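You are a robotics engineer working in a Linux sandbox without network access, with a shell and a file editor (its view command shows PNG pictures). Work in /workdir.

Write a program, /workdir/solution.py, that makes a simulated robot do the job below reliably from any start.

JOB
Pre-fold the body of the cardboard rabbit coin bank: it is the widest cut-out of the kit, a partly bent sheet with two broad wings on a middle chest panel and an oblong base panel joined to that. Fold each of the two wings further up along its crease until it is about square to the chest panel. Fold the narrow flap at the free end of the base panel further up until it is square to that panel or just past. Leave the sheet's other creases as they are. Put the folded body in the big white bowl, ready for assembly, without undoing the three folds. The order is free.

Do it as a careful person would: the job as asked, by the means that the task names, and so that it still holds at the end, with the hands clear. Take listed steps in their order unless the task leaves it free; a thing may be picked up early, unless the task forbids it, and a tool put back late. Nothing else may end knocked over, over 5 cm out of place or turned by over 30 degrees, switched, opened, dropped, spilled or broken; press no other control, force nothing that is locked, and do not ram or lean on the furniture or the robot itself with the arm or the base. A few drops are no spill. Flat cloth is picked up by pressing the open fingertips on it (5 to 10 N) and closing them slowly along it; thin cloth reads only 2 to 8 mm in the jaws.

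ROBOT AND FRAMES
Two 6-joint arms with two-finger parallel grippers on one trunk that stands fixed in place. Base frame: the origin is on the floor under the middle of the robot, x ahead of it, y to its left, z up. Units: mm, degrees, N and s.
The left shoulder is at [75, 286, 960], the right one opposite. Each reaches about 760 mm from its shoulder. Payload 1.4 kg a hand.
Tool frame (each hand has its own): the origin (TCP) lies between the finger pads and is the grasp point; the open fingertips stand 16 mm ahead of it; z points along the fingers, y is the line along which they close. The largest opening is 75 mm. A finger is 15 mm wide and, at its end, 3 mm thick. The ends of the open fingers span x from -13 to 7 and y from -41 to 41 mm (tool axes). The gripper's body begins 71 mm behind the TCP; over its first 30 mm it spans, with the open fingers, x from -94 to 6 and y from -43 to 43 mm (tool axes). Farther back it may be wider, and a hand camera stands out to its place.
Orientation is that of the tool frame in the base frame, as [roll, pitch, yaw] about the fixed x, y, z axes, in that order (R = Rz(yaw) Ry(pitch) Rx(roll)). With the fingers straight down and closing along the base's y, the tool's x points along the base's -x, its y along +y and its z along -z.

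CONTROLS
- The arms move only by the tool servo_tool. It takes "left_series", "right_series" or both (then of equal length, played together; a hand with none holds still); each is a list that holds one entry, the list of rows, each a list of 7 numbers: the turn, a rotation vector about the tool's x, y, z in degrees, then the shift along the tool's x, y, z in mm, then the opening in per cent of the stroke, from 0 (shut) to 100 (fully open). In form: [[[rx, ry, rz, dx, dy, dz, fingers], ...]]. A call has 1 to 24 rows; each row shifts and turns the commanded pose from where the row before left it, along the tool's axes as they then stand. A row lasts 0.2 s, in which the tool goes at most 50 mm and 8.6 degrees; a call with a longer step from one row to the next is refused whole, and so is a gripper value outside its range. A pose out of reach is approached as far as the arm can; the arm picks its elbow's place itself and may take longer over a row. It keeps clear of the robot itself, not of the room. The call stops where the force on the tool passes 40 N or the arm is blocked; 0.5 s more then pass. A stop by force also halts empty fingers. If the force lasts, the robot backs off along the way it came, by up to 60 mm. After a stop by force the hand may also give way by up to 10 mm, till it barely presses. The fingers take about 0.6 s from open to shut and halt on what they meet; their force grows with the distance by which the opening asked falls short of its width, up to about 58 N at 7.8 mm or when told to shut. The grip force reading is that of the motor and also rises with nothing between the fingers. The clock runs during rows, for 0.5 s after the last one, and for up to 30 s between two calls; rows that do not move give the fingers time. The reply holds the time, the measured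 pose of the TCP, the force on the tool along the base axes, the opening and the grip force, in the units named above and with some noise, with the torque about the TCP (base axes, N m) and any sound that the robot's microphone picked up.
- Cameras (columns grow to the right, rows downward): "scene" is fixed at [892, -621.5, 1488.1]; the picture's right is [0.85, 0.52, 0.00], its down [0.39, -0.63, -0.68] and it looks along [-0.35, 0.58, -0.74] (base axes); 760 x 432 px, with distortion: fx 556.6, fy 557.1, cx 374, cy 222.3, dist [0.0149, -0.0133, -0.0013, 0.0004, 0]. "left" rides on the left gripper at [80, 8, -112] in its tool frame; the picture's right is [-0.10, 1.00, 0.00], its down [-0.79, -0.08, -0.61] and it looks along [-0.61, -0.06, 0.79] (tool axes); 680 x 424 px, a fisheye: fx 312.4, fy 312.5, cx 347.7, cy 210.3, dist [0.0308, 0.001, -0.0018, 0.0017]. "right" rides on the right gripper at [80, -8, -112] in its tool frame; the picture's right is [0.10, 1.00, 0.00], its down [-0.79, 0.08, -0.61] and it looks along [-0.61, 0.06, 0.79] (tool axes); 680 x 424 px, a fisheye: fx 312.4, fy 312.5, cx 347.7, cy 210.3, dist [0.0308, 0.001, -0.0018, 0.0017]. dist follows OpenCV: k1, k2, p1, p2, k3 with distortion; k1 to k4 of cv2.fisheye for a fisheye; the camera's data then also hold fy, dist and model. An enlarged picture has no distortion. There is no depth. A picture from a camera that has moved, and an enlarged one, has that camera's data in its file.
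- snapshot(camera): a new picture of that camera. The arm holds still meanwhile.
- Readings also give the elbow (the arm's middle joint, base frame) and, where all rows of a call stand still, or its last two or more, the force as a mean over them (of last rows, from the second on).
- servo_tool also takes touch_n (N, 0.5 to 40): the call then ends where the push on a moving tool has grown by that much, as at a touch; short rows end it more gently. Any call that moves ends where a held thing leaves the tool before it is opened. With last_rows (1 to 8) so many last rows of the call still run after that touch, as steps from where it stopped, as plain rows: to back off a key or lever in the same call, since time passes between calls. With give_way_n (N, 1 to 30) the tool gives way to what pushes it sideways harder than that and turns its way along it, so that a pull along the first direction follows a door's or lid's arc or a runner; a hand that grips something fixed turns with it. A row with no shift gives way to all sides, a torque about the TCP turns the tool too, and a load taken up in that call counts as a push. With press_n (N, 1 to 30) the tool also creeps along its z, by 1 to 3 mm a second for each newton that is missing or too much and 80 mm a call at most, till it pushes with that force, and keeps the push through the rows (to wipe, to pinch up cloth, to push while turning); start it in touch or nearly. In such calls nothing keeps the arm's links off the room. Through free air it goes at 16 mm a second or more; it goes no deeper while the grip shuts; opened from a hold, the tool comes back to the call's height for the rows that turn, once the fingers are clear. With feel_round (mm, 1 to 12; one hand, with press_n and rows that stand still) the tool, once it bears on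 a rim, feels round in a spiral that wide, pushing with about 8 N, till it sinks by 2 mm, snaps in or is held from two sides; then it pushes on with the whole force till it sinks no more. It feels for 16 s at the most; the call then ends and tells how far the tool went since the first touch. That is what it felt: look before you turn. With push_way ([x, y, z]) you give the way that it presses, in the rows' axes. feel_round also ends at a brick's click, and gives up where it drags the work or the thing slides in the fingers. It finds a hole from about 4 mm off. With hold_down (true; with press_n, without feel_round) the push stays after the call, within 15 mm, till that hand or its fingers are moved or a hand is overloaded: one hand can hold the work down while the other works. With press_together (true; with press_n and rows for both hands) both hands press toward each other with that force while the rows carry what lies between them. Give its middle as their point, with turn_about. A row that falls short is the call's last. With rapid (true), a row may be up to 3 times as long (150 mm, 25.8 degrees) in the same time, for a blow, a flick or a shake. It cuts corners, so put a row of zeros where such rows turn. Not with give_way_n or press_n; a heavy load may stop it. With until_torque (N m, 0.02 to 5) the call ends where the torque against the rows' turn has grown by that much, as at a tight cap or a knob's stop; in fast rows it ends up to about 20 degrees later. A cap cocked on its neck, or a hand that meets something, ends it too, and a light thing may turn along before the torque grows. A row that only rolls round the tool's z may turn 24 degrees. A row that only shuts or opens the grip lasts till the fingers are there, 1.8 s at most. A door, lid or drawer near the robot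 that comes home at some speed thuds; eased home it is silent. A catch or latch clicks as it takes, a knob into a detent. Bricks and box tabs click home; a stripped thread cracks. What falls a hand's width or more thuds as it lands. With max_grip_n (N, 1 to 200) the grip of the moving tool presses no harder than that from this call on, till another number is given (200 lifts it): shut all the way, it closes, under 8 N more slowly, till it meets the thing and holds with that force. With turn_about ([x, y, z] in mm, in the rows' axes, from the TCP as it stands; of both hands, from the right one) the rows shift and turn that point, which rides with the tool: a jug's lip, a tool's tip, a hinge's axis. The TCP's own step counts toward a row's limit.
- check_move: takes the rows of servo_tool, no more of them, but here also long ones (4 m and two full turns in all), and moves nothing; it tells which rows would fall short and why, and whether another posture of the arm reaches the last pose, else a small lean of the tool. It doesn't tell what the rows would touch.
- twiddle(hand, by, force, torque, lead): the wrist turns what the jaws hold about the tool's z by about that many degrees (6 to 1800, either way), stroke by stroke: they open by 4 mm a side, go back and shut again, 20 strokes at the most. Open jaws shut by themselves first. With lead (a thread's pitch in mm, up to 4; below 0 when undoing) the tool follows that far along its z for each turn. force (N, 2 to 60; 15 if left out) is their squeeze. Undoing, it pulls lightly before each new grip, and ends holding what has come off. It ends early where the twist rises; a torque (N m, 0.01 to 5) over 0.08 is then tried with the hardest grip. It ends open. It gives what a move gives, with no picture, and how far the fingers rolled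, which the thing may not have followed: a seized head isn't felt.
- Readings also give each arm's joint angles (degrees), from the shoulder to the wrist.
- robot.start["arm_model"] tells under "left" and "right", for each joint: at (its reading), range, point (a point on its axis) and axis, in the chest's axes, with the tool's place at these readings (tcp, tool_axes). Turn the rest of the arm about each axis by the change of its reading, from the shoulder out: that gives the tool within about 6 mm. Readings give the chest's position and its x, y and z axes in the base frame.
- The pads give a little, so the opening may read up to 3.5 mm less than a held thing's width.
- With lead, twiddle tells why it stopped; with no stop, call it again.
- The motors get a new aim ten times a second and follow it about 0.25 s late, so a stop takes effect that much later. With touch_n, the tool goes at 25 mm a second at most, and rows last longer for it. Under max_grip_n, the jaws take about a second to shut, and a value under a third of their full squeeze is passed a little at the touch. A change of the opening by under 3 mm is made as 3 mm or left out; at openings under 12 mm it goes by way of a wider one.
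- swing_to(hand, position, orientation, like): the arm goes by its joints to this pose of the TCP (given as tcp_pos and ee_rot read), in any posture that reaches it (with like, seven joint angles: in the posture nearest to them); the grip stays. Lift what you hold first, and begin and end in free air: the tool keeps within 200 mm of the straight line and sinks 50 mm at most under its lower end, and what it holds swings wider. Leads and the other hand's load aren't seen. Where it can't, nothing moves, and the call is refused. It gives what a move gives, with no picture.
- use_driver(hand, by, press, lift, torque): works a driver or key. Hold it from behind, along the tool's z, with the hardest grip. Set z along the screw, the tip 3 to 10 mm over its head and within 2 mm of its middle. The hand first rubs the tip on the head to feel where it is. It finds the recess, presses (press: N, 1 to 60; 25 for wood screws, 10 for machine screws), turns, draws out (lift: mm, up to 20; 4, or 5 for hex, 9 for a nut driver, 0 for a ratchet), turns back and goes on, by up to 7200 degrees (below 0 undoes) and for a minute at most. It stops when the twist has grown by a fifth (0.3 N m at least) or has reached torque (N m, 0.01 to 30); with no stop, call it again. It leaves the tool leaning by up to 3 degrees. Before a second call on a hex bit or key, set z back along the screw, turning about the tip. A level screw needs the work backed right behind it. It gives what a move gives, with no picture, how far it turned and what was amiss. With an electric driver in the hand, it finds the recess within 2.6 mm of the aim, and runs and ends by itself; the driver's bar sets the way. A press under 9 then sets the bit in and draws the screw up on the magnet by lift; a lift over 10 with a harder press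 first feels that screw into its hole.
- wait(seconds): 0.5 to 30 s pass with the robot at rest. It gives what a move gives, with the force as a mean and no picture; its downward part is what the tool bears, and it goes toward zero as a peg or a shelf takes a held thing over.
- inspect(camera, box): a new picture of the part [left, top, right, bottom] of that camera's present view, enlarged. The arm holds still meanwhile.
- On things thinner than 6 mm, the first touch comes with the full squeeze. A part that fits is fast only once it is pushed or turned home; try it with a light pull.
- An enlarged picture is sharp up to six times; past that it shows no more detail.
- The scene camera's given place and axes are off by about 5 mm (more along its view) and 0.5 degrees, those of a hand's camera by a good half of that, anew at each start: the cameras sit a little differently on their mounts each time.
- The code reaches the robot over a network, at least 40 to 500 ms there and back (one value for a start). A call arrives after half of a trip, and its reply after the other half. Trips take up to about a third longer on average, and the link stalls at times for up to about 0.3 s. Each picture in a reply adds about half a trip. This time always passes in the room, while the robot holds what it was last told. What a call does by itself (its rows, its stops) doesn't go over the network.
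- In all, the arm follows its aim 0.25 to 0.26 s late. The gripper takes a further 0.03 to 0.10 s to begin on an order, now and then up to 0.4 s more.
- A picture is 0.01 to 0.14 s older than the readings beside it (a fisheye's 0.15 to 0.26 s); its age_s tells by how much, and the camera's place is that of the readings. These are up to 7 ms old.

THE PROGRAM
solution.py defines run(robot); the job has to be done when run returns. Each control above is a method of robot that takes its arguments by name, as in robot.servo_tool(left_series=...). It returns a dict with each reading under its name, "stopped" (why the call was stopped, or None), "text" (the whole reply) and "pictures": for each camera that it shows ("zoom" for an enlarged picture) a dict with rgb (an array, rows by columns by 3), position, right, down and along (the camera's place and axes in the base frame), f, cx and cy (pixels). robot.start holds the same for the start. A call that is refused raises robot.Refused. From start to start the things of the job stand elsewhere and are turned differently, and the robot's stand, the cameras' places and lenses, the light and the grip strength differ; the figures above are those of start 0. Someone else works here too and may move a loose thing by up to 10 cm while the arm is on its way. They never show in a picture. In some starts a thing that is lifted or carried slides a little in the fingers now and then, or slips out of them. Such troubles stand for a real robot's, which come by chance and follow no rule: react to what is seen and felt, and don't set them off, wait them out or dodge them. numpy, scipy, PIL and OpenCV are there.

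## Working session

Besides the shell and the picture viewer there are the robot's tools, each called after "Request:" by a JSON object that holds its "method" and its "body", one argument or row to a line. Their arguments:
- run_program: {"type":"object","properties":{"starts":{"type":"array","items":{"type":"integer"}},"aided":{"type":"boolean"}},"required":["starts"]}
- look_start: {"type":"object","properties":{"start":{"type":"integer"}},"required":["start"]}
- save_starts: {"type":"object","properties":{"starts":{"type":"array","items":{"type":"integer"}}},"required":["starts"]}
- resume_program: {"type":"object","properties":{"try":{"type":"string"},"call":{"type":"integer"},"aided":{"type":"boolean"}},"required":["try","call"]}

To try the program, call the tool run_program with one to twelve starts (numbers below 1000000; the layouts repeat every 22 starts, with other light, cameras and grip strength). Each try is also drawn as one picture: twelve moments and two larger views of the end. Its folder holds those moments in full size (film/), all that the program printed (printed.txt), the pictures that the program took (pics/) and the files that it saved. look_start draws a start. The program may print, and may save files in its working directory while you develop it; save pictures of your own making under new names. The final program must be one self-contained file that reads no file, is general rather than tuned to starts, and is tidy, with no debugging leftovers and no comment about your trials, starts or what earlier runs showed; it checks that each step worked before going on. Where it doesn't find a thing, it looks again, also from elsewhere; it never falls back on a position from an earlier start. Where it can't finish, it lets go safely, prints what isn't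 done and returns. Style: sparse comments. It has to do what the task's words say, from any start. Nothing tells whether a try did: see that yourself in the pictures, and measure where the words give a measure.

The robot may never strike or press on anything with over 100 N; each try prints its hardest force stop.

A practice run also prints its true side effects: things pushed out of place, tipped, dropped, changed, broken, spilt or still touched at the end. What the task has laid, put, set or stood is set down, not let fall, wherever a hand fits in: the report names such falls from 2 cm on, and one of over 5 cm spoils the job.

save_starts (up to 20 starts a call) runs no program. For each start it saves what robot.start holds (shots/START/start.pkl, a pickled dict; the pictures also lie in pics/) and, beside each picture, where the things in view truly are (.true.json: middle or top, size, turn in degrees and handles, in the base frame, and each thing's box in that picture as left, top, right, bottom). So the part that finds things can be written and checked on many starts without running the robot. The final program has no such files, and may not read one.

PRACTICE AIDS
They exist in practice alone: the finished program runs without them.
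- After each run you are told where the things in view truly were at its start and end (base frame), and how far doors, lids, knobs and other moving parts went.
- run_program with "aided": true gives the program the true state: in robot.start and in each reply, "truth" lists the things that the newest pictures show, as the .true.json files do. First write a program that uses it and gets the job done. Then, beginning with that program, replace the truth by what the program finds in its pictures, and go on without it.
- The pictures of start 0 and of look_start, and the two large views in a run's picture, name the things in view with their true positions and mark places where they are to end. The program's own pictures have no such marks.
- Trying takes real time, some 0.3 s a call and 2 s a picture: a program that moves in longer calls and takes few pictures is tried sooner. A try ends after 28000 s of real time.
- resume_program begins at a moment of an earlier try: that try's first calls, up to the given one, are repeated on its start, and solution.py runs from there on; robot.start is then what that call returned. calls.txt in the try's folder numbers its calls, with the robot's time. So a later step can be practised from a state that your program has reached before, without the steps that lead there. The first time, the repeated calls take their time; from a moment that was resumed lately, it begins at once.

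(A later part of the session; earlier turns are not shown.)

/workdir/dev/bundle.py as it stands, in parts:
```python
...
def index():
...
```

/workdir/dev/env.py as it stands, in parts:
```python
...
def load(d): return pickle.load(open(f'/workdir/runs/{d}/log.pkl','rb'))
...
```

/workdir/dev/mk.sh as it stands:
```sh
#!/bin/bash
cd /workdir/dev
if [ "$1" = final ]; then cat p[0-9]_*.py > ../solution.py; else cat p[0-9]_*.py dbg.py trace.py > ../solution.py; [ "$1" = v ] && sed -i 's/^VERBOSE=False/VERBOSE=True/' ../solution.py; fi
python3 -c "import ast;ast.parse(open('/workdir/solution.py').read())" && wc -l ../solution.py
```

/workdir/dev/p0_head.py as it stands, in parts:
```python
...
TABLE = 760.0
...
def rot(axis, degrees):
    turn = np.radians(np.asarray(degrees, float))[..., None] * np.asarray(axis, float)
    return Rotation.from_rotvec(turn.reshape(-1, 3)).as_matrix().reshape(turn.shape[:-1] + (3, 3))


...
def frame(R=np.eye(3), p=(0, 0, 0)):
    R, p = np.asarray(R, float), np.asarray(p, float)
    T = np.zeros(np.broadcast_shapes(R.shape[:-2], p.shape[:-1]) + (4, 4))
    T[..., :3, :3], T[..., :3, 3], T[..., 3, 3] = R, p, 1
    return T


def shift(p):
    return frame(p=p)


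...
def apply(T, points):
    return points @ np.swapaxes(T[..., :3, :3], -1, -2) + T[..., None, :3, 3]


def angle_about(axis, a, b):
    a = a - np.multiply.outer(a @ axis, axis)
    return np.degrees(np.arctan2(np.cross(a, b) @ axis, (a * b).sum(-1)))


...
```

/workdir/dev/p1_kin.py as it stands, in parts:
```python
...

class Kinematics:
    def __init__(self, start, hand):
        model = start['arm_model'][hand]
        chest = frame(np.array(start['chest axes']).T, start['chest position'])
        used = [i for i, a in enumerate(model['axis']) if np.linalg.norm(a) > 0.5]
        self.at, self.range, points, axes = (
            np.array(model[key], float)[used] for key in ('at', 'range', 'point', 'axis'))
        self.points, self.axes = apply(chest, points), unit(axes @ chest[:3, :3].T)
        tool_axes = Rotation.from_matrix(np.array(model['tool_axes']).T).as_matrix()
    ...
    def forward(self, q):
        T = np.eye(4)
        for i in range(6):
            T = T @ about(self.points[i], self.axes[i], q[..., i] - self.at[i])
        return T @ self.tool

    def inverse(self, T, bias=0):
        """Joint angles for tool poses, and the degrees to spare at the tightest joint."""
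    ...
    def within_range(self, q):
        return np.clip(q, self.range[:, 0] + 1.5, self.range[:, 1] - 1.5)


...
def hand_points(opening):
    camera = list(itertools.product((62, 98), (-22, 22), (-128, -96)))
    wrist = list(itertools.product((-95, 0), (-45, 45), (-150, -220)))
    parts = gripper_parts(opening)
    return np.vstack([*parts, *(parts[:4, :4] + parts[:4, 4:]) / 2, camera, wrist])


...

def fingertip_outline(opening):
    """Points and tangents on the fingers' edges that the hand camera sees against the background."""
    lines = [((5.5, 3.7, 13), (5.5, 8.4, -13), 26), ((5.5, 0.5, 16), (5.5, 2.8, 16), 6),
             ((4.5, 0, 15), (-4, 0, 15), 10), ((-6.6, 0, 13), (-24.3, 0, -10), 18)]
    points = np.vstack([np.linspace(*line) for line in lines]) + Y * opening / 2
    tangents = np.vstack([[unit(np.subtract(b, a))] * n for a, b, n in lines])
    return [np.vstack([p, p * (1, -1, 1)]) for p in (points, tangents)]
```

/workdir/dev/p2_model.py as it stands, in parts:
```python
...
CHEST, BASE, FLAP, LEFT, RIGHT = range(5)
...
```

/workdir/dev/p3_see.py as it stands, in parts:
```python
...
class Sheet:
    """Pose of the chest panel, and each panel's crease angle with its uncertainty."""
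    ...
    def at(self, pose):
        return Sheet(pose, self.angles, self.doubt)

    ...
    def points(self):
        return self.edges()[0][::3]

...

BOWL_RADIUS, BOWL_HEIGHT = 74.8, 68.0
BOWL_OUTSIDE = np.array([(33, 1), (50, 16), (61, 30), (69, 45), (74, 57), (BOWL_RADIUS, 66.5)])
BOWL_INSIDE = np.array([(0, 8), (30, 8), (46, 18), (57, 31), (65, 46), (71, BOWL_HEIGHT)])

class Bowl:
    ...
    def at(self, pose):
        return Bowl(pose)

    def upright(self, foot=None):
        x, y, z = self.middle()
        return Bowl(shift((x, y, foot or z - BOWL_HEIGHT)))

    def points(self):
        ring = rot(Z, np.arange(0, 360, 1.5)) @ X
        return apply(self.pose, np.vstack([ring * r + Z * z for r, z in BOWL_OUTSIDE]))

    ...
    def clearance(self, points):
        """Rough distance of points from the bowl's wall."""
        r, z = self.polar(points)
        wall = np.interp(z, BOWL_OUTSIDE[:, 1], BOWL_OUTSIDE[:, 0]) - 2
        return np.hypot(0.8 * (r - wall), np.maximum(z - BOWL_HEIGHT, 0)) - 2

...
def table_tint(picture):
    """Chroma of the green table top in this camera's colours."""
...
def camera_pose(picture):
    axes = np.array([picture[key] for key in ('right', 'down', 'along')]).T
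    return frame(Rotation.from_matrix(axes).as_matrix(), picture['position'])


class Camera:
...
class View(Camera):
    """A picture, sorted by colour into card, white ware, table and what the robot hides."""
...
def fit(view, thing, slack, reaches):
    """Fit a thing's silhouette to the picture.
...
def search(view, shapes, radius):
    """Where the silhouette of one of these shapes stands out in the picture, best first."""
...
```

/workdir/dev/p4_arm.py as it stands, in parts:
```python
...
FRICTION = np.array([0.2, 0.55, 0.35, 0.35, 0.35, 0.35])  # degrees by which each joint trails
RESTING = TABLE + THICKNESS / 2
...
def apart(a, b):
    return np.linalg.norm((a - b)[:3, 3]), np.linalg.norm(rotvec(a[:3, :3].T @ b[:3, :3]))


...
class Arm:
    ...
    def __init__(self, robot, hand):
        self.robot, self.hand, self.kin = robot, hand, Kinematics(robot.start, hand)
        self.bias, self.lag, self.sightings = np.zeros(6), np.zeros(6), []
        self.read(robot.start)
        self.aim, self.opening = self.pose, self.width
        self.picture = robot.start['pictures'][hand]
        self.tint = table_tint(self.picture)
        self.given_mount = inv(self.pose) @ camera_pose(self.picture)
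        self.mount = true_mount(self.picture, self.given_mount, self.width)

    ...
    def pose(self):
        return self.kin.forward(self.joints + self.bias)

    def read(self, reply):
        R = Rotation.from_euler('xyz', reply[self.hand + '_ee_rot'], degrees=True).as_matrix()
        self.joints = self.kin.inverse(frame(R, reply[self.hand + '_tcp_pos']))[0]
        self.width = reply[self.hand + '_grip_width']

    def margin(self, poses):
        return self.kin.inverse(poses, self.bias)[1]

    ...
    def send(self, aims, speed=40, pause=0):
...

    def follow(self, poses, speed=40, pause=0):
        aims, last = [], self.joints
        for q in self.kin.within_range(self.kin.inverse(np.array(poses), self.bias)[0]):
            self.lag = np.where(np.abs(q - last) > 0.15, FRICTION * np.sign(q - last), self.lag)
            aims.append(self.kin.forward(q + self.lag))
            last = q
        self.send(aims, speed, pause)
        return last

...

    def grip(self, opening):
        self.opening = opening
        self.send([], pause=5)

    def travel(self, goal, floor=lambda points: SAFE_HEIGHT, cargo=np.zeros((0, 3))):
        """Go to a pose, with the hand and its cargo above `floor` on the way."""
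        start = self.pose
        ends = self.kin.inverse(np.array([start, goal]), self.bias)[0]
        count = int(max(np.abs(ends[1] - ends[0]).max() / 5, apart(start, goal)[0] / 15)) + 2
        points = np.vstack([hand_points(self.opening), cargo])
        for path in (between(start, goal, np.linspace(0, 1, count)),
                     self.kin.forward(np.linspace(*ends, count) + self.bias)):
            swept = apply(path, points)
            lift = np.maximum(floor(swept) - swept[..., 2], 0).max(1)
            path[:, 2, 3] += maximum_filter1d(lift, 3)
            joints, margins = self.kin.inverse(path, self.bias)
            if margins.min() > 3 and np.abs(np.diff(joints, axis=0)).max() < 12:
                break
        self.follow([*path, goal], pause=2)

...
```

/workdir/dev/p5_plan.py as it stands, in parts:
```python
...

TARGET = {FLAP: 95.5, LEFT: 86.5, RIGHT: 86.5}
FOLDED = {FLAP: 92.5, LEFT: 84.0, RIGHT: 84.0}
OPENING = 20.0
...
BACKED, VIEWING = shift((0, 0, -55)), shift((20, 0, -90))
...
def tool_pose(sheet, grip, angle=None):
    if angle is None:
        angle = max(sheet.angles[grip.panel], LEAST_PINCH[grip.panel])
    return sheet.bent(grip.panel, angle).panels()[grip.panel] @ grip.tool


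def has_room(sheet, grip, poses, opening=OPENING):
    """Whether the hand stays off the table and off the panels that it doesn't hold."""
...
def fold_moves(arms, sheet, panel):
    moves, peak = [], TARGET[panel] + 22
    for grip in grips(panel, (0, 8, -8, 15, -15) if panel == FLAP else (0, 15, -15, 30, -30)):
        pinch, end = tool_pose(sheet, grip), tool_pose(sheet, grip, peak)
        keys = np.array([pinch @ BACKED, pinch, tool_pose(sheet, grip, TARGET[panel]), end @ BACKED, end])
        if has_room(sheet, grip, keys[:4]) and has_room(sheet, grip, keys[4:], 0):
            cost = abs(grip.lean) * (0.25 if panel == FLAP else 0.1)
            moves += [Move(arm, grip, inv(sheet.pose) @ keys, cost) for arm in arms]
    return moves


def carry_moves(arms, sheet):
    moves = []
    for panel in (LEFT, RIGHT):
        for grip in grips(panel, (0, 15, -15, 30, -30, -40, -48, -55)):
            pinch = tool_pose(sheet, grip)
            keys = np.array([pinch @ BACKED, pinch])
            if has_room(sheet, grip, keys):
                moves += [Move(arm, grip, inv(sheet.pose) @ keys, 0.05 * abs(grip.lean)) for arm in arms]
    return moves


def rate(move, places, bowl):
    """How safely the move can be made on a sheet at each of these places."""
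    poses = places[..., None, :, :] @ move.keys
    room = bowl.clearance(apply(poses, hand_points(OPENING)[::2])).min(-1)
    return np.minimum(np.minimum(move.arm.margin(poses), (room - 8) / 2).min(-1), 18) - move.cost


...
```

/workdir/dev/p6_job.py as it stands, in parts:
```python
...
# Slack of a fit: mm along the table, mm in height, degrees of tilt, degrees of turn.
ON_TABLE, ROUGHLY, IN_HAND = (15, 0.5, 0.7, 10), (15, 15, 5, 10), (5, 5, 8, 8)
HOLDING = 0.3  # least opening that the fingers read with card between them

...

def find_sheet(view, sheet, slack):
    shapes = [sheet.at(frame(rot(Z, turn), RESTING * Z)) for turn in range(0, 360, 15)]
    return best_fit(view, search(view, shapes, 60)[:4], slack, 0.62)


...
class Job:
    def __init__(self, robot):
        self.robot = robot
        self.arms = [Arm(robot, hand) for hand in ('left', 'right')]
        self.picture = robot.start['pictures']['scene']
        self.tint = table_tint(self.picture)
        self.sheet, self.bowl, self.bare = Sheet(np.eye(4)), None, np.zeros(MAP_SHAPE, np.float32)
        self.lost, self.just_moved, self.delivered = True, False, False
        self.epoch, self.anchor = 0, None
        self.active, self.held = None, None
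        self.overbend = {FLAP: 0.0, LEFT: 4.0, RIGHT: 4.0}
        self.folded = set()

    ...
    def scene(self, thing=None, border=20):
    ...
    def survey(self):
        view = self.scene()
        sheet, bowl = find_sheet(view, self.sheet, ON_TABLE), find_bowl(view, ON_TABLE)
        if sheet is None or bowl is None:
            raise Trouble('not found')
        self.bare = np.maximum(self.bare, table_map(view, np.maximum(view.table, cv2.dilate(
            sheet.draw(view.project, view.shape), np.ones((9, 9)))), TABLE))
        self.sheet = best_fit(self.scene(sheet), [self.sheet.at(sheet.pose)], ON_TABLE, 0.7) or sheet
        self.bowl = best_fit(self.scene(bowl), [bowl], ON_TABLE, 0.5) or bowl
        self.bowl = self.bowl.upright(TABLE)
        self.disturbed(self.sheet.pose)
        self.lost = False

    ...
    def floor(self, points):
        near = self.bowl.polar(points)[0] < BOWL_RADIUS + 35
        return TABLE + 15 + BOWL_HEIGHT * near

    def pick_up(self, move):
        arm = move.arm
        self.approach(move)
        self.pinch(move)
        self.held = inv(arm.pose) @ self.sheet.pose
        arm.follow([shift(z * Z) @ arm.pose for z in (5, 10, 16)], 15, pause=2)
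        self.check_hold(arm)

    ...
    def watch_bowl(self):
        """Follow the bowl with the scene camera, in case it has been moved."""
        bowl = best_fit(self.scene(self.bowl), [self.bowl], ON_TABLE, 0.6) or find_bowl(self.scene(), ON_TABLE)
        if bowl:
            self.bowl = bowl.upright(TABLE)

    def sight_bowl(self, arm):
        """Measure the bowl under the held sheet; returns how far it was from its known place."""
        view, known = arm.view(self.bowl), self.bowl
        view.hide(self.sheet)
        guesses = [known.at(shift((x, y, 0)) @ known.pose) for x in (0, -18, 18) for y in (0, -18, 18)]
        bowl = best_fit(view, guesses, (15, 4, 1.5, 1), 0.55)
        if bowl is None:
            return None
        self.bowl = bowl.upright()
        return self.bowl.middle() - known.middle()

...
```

```bash
cd /workdir/dev; rm -f p2_model.py.new; python3 - <<'EOF'
import re
def sub(f,a,b,n=1):
    s=open(f).read(); assert s.count(a)>=1,(f,a); open(f,'w').write(s.replace(a,b) if n==0 else s.replace(a,b,n))
# bowl profile
sub('p3_see.py','''BOWL_RADIUS, BOWL_HEIGHT = 74.8, 68.0
BOWL_OUTSIDE = np.array([(33, 1), (50, 16), (61, 30), (69, 45), (74, 57), (BOWL_RADIUS, 66.5)])
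''','''BOWL_RADIUS, BOWL_HEIGHT = 74.3, 68.0
BOWL_OUTSIDE = np.array([(33, 4), (42, 12), (50, 20), (56, 25), (61, 30), (64.3, 35), (67, 40), (69.2, 45),
                         (71, 50), (72.2, 54), (73, 58), (73.5, 61), (73.9, 64), (BOWL_RADIUS, 66.5)])
''')
sub('p1_kin.py','''def fingertip_outline''','''def beam_clearance(points):
    """Distance of points from the beam that carries the arms."""
    return np.maximum(points[..., 0] - BEAM_FRONT, points[..., 2] - BEAM_TOP)


def fingertip_outline''')
sub('p1_kin.py','''class Kinematics:''','''BEAM_FRONT, BEAM_TOP = 170, 870


class Kinematics:''')
# friction model
sub('p4_arm.py','''self.bias, self.lag, self.sightings = np.zeros(6), np.zeros(6), []''','''self.bias, self.sightings = np.zeros(6), []
        self.friction, self.sag, self.way = FRICTION, np.zeros(6), np.zeros(6)''')
s=open('p4_arm.py').read()
a=s.index('    def follow(');b=s.index('    def grip(')
s=s[:a]+'''    def aim_for(self, joints):
        return self.kin.forward(joints + self.sag + self.way * self.friction)

    def follow(self, poses, speed=40, pause=0):
        aims, last = [], self.joints
        for q in self.kin.within_range(self.kin.inverse(np.array(poses), self.bias)[0]):
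            self.way = np.where(np.abs(q - last) > 0.15, np.sign(q - last), self.way)
            aims.append(self.aim_for(q))
            last = q
        self.send(aims, speed, pause)
        return last

    def settle(self, poses, tolerance=1.0, speed=15):
        """Follow a path and make up for the joints' sag and friction at its end."""
        goal = self.follow(poses, speed, pause=1)
        for _ in range(5):
            if max(apart(self.pose, poses[-1])) < tolerance:
                break
            miss = np.clip(goal - self.joints, -1.5, 1.5)
            miss[np.abs(miss) < 0.08] = 0
            self.sag = np.clip(self.sag + 0.7 * miss, -2, 2)
            self.friction = np.clip(self.friction + 0.3 * miss * self.way, 0.4 * FRICTION, 2 * FRICTION)
            self.way = np.where(miss, np.sign(miss), self.way)
            self.send([self.aim_for(goal)], pause=1)

'''+s[b:]
open('p4_arm.py','w').write(s)
sub('p4_arm.py','''            lift = np.maximum(floor(swept) - swept[..., 2], 0).max(1)
''','''            lowest = np.where(swept[..., 0] < BEAM_FRONT + 15, BEAM_TOP + 20, floor(swept))
            lift = np.maximum(lowest - swept[..., 2], 0).max(1)
''')
sub('p5_plan.py','''TARGET = {FLAP: 95.5, LEFT: 86.5, RIGHT: 86.5}
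FOLDED = {FLAP: 92.5, LEFT: 84.0, RIGHT: 84.0}''','''TARGET = {FLAP: 96.5, LEFT: 89.5, RIGHT: 89.5}
FOLDED = {FLAP: 93.5, LEFT: 86.0, RIGHT: 86.0}''')
sub('p5_plan.py','''        keys = np.array([pinch @ BACKED, pinch, tool_pose(sheet, grip, TARGET[panel]), end @ BACKED, end])
        if has_room(sheet, grip, keys[:4]) and has_room(sheet, grip, keys[4:], 0):''','''        square = tool_pose(sheet, grip, TARGET[panel])
        keys = np.array([pinch @ BACKED, pinch, square, end @ BACKED, end @ VIEWING, end])
        if has_room(sheet, grip, keys[:-1]) and has_room(sheet, grip, keys[-1:], 0):''')
sub('p5_plan.py','keys = np.array([pinch @ BACKED, pinch])','keys = np.array([pinch @ BACKED, pinch, pinch @ VIEWING])')
sub('p5_plan.py','''    room = bowl.clearance(apply(poses, hand_points(OPENING)[::2])).min(-1)
    return np.minimum(np.minimum(move.arm.margin(poses), (room - 8) / 2).min(-1), 18) - move.cost''','''    hand = apply(poses, hand_points(OPENING))
    room = np.minimum(bowl.clearance(hand[..., ::2, :]).min(-1), beam_clearance(hand).min(-1))
    return np.minimum(np.minimum(move.arm.margin(poses), (room - 8) / 2).min(-1), 18) - move.cost''')
sub('p5_plan.py',"peak = [], TARGET[panel] + 22","peak = [], TARGET[panel] + 20")
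sub('p6_job.py',"TARGET[panel] + 22","TARGET[panel] + 20",0)
sub('p6_job.py','HOLDING = 0.3','HOLDING = 0.15')
sub('p6_job.py',"LEFT: 4.0, RIGHT: 4.0}","LEFT: 6.0, RIGHT: 6.0}")
sub('p6_job.py',"ON_TABLE, ROUGHLY, IN_HAND = (15, 0.5, 0.7, 10)","ON_TABLE, ROUGHLY, IN_HAND = (15, 6, 0.7, 10)")
sub('p6_job.py','''        self.bowl = self.bowl.upright(TABLE)
''','''        self.sheet, self.bowl = grounded(view, self.sheet, RESTING), grounded(view, self.bowl, TABLE)
''')
sub('p6_job.py','''        if bowl:
            self.bowl = bowl.upright(TABLE)''','''        if bowl:
            self.bowl = grounded(Camera(self.picture, camera_pose(self.picture)), bowl, TABLE)''')
sub('p6_job.py','''def find_sheet(''','''def grounded(camera, thing, height):
    """The thing moved along the line of sight and levelled, so that it stands at this height."""
    ray = thing.middle() - camera.origin
    level = thing.at(frame(rot(Z, angle_about(Z, X, thing.pose[:3, 0] * (1, 1, 0))), height * Z))
    middle = camera.origin + ray * (level.middle()[2] - camera.origin[2]) / ray[2]
    return level.at(shift(middle - level.middle()) @ level.pose)


def find_sheet(''')
sub('p6_job.py',"(15, 4, 1.5, 1), 0.55)","(15, 4, 1.5, 1), 0.45)")
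sub('p6_job.py',"arm.follow([shift(z * Z) @ arm.pose for z in (5, 10, 16)], 15, pause=2)","arm.settle([shift(z * Z) @ arm.pose for z in (5, 10, 16)], 4)")
EOF
cat > t3.py <<'EOF'
exec(open('env.py').read())
for s in range(22):
    st=pickle.load(open(f'../shots/{s}/start.pkl','rb'));p=st['pictures']['scene']
    tr={t['name']:t for t in (lambda j:j if isinstance(j,list) else j.get('things',j))(json.load(open(glob.glob(f'../shots/{s}/pics/*scene.true.json')[0])))}
    v=View(p,camera_pose(p),table_tint(p))
    bs=[fit(v,g,ON_TABLE,(10,5,2.5)) for g in search(v,[Bowl(shift(TABLE*Z))],BOWL_RADIUS)[:3]]
    b=max(bs,key=lambda f:f[1]);S=find_sheet(v,Sheet(np.eye(4)),ON_TABLE)
    print(s,['%.2f/%d'%f[1:] for f in bs],b[0].middle()[2].round(),grounded(v,b[0],TABLE).middle()[:2]-tr['sponge bowl']['centre'][:2],S and grounded(v,S,RESTING).pose[:2,3]-tr['chest panel']['pivot'][:2])
EOF
python3 t3.py; python3 t.py
```

```text
0 ['0.87/444', '0.87/442', '0.87/444'] 849.0 [7.  5.6] [4.6 4.5]
1 ['0.70/358', '0.69/352', '0.70/358'] 837.0 [-5.2 -6.2] [-2.8 -1.8]
2 ['0.95/484', '0.96/486', '0.94/478'] 843.0 [-7.4  6. ] [-9.2  4.3]
3 ['0.97/494', '0.97/494', '0.98/498'] 842.0 [4.3 0.8] [2.8 2.5]
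4 ['1.00/498', '1.00/498', '1.00/498'] 843.0 [ 7.7 -4.6] [10.3 -5.3]
5 ['1.00/492', '1.00/492', '1.00/492'] 845.0 [-10.3  -2.5] [-10.3  -1.2]
6 ['0.99/492', '0.99/492', '1.00/494'] 855.0 [-6.9 14.1] [-9.  16.9]
7 ['1.00/496', '1.00/496', '1.00/496'] 844.0 [-11.1  10.7] [-11.1  13.6]
8 ['0.63/332', '0.07/26', '0.05/18'] 842.0 [ 17.  -14.7] [ 9.1 -8.2]
9 ['0.75/378', '0.75/382', '0.74/378'] 840.0 [-7.6  4.3] [-6.7  2.4]
10 ['1.00/492', '1.00/492', '0.19/80'] 847.0 [-8.8  0.1] [-9.9 -0.5]
11 ['0.75/380', '0.75/382', '0.75/382'] 835.0 [-3.6 -4.8] [-2.6 -8.4]
12 ['1.00/492', '1.00/492', '1.00/492'] 845.0 [-17.3  -3.4] [-17.7  -4.8]
13 ['1.00/492', '1.00/492', '1.00/492'] 843.0 [-3.5 -4.4] [-2.8 -3.8]
14 ['0.64/328', '0.64/328', '0.64/328'] 837.0 [ -1.4 -11.8] [-0.8 -9.8]
15 ['0.69/356', '0.69/356', '0.73/378'] 843.0 [ 4.3 -5.7] [-0.  -1.8]
16 ['0.67/350', '0.67/350', '0.06/34'] 842.0 [ 12.  -16.9] [ 6.6 -8.1]
17 ['1.00/500', '1.00/500', '1.00/500'] 844.0 [-2.8  5. ] [-2.5  5.2]
18 ['1.00/508', '1.00/508', '1.00/508'] 842.0 [ 3.7 -4.4] [3.8 0.2]
19 ['1.00/508', '1.00/508', '1.00/506'] 837.0 [-7.6  0.2] [-6.5  2.2]
20 ['0.61/320', '0.11/58', '0.10/52'] 835.0 [-4.1  1.5] [-5.4  7.5]
21 ['1.00/492', '1.00/492', '1.00/492'] 842.0 [2.6 3.5] [2.6 4.4]
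378 0 [20, 16, 16, 39] ['-18 r end  l15 f1', '16 l left l-15 f-1', '3 r righ l-30 f1', '14 r righ l-15 f1'] 0.3
   -> l left l-30 f-1 16 16 [ 27.7 -22.5] -30 ['13 r end  l-15 f-1', '15 l left l-30 f-1', '14 r righ l-30 f1', '16 l left l-55 f-1'] 1.2
   release 13.1 [-5.   0.  49.2] [0. 0. 0.]
378 -50 [20, 16, 16, 39] ['-10 r end  l15 f1', '4 l left l-30 f-1', '3 r righ l-30 f1', '15 r left l-30 f-1'] 0.3
   -> l left l-30 f-1 16 16 [27.7  2.5] -30 ['14 r end  l-15 f-1', '15 l left l-30 f-1', '14 r righ l-30 f1', '17 r righ l-30 f1'] 1.1
   release 14.0 [-3.2  3.8 49.2] [ -0.  -0. -50.]
428 0 [20, 16, 16, 24] ['-26 l end  l15 f-1', '15 l left l-30 f-1', '3 r righ l-30 f1', '15 r left l-40 f-1'] 0.2
   -> l left l-30 f-1 16 16 [-22.3 -47.5] -30 ['14 r end  l-15 f-1', '15 l left l-30 f-1', '14 r righ l-30 f1', '13 r righ l-30 f1'] 1.2
   release 9.0 [ 6.8  4.  48.9] [  6.  -19.   -1.4]
428 -100 [20, 16, 16, 22] ['-21 r end  l15 f1', '2 l left l-30 f-1', '3 r righ l-30 f1', '17 r left l-40 f-1'] 0.2
   -> l left l-40 f-1 16 16 [-22.3  27.5] -30 ['13 r end  l-15 f-1', '14 l left l-30 f-1', '14 r righ l-30 f1', '15 r righ l-30 f1'] 1.0
   release 11.5 [ 1.1 -0.4 49.6] [ -1.3 -10.2 -50.6]
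478 0 [20, 16, 16, 12] ['-64 l end  l15 f-1', '15 l left l-30 f-1', '3 r righ l-30 f1', '17 r left l-55 f-1'] 0.3
   -> l left l-15 f-1 16 16 [-72.3  47.5] 30 ['14 l end  l-15 f1', '14 l left l-30 f-1', '13 r righ l-30 f1', '17 r righ l-55 f1'] 1.0
   release 14.0 [-4.7  1.7 49.2] [  0.   0. -20.]
528 -50 [20, 16, 16, 8] ['-95 r end  l15 f1', '-17 l left l-30 f-1', '3 r righ l-30 f1', '16 r left l-55 f-1'] 0.2
   -> r righ l-40 f1 11 16 [-122.3   72.5] 30 ['13 l end  l-15 f1', '14 l left l-30 f-1', '15 r righ l-30 f1', '16 r righ l-55 f1'] 0.9
   release 11.5 [ 1.2  0.2 49.6] [  1.3  -9.9 -20.6]
578 -100 [20, 16, 16, 2] ['-132 r end  l15 f1', '-76 l left l-30 f-1', '3 r righ l-30 f1', '-305 r left l-55 f1'] 0.2
   -> r righ l-40 f1 11 11 [-94.3 -45.2] -75 ['14 r end  l-15 f-1', '-129 r left l15 f-1', '-17 r righ l15 f-1', '12 r left l-55 f1'] 0.9
   release 8.7 [10.8  1.2 51.7] [  14.5   -3.2 -170.1]
```

```bash
cd /workdir/dev; ./mk.sh
```

```text
1226 ../solution.py
```

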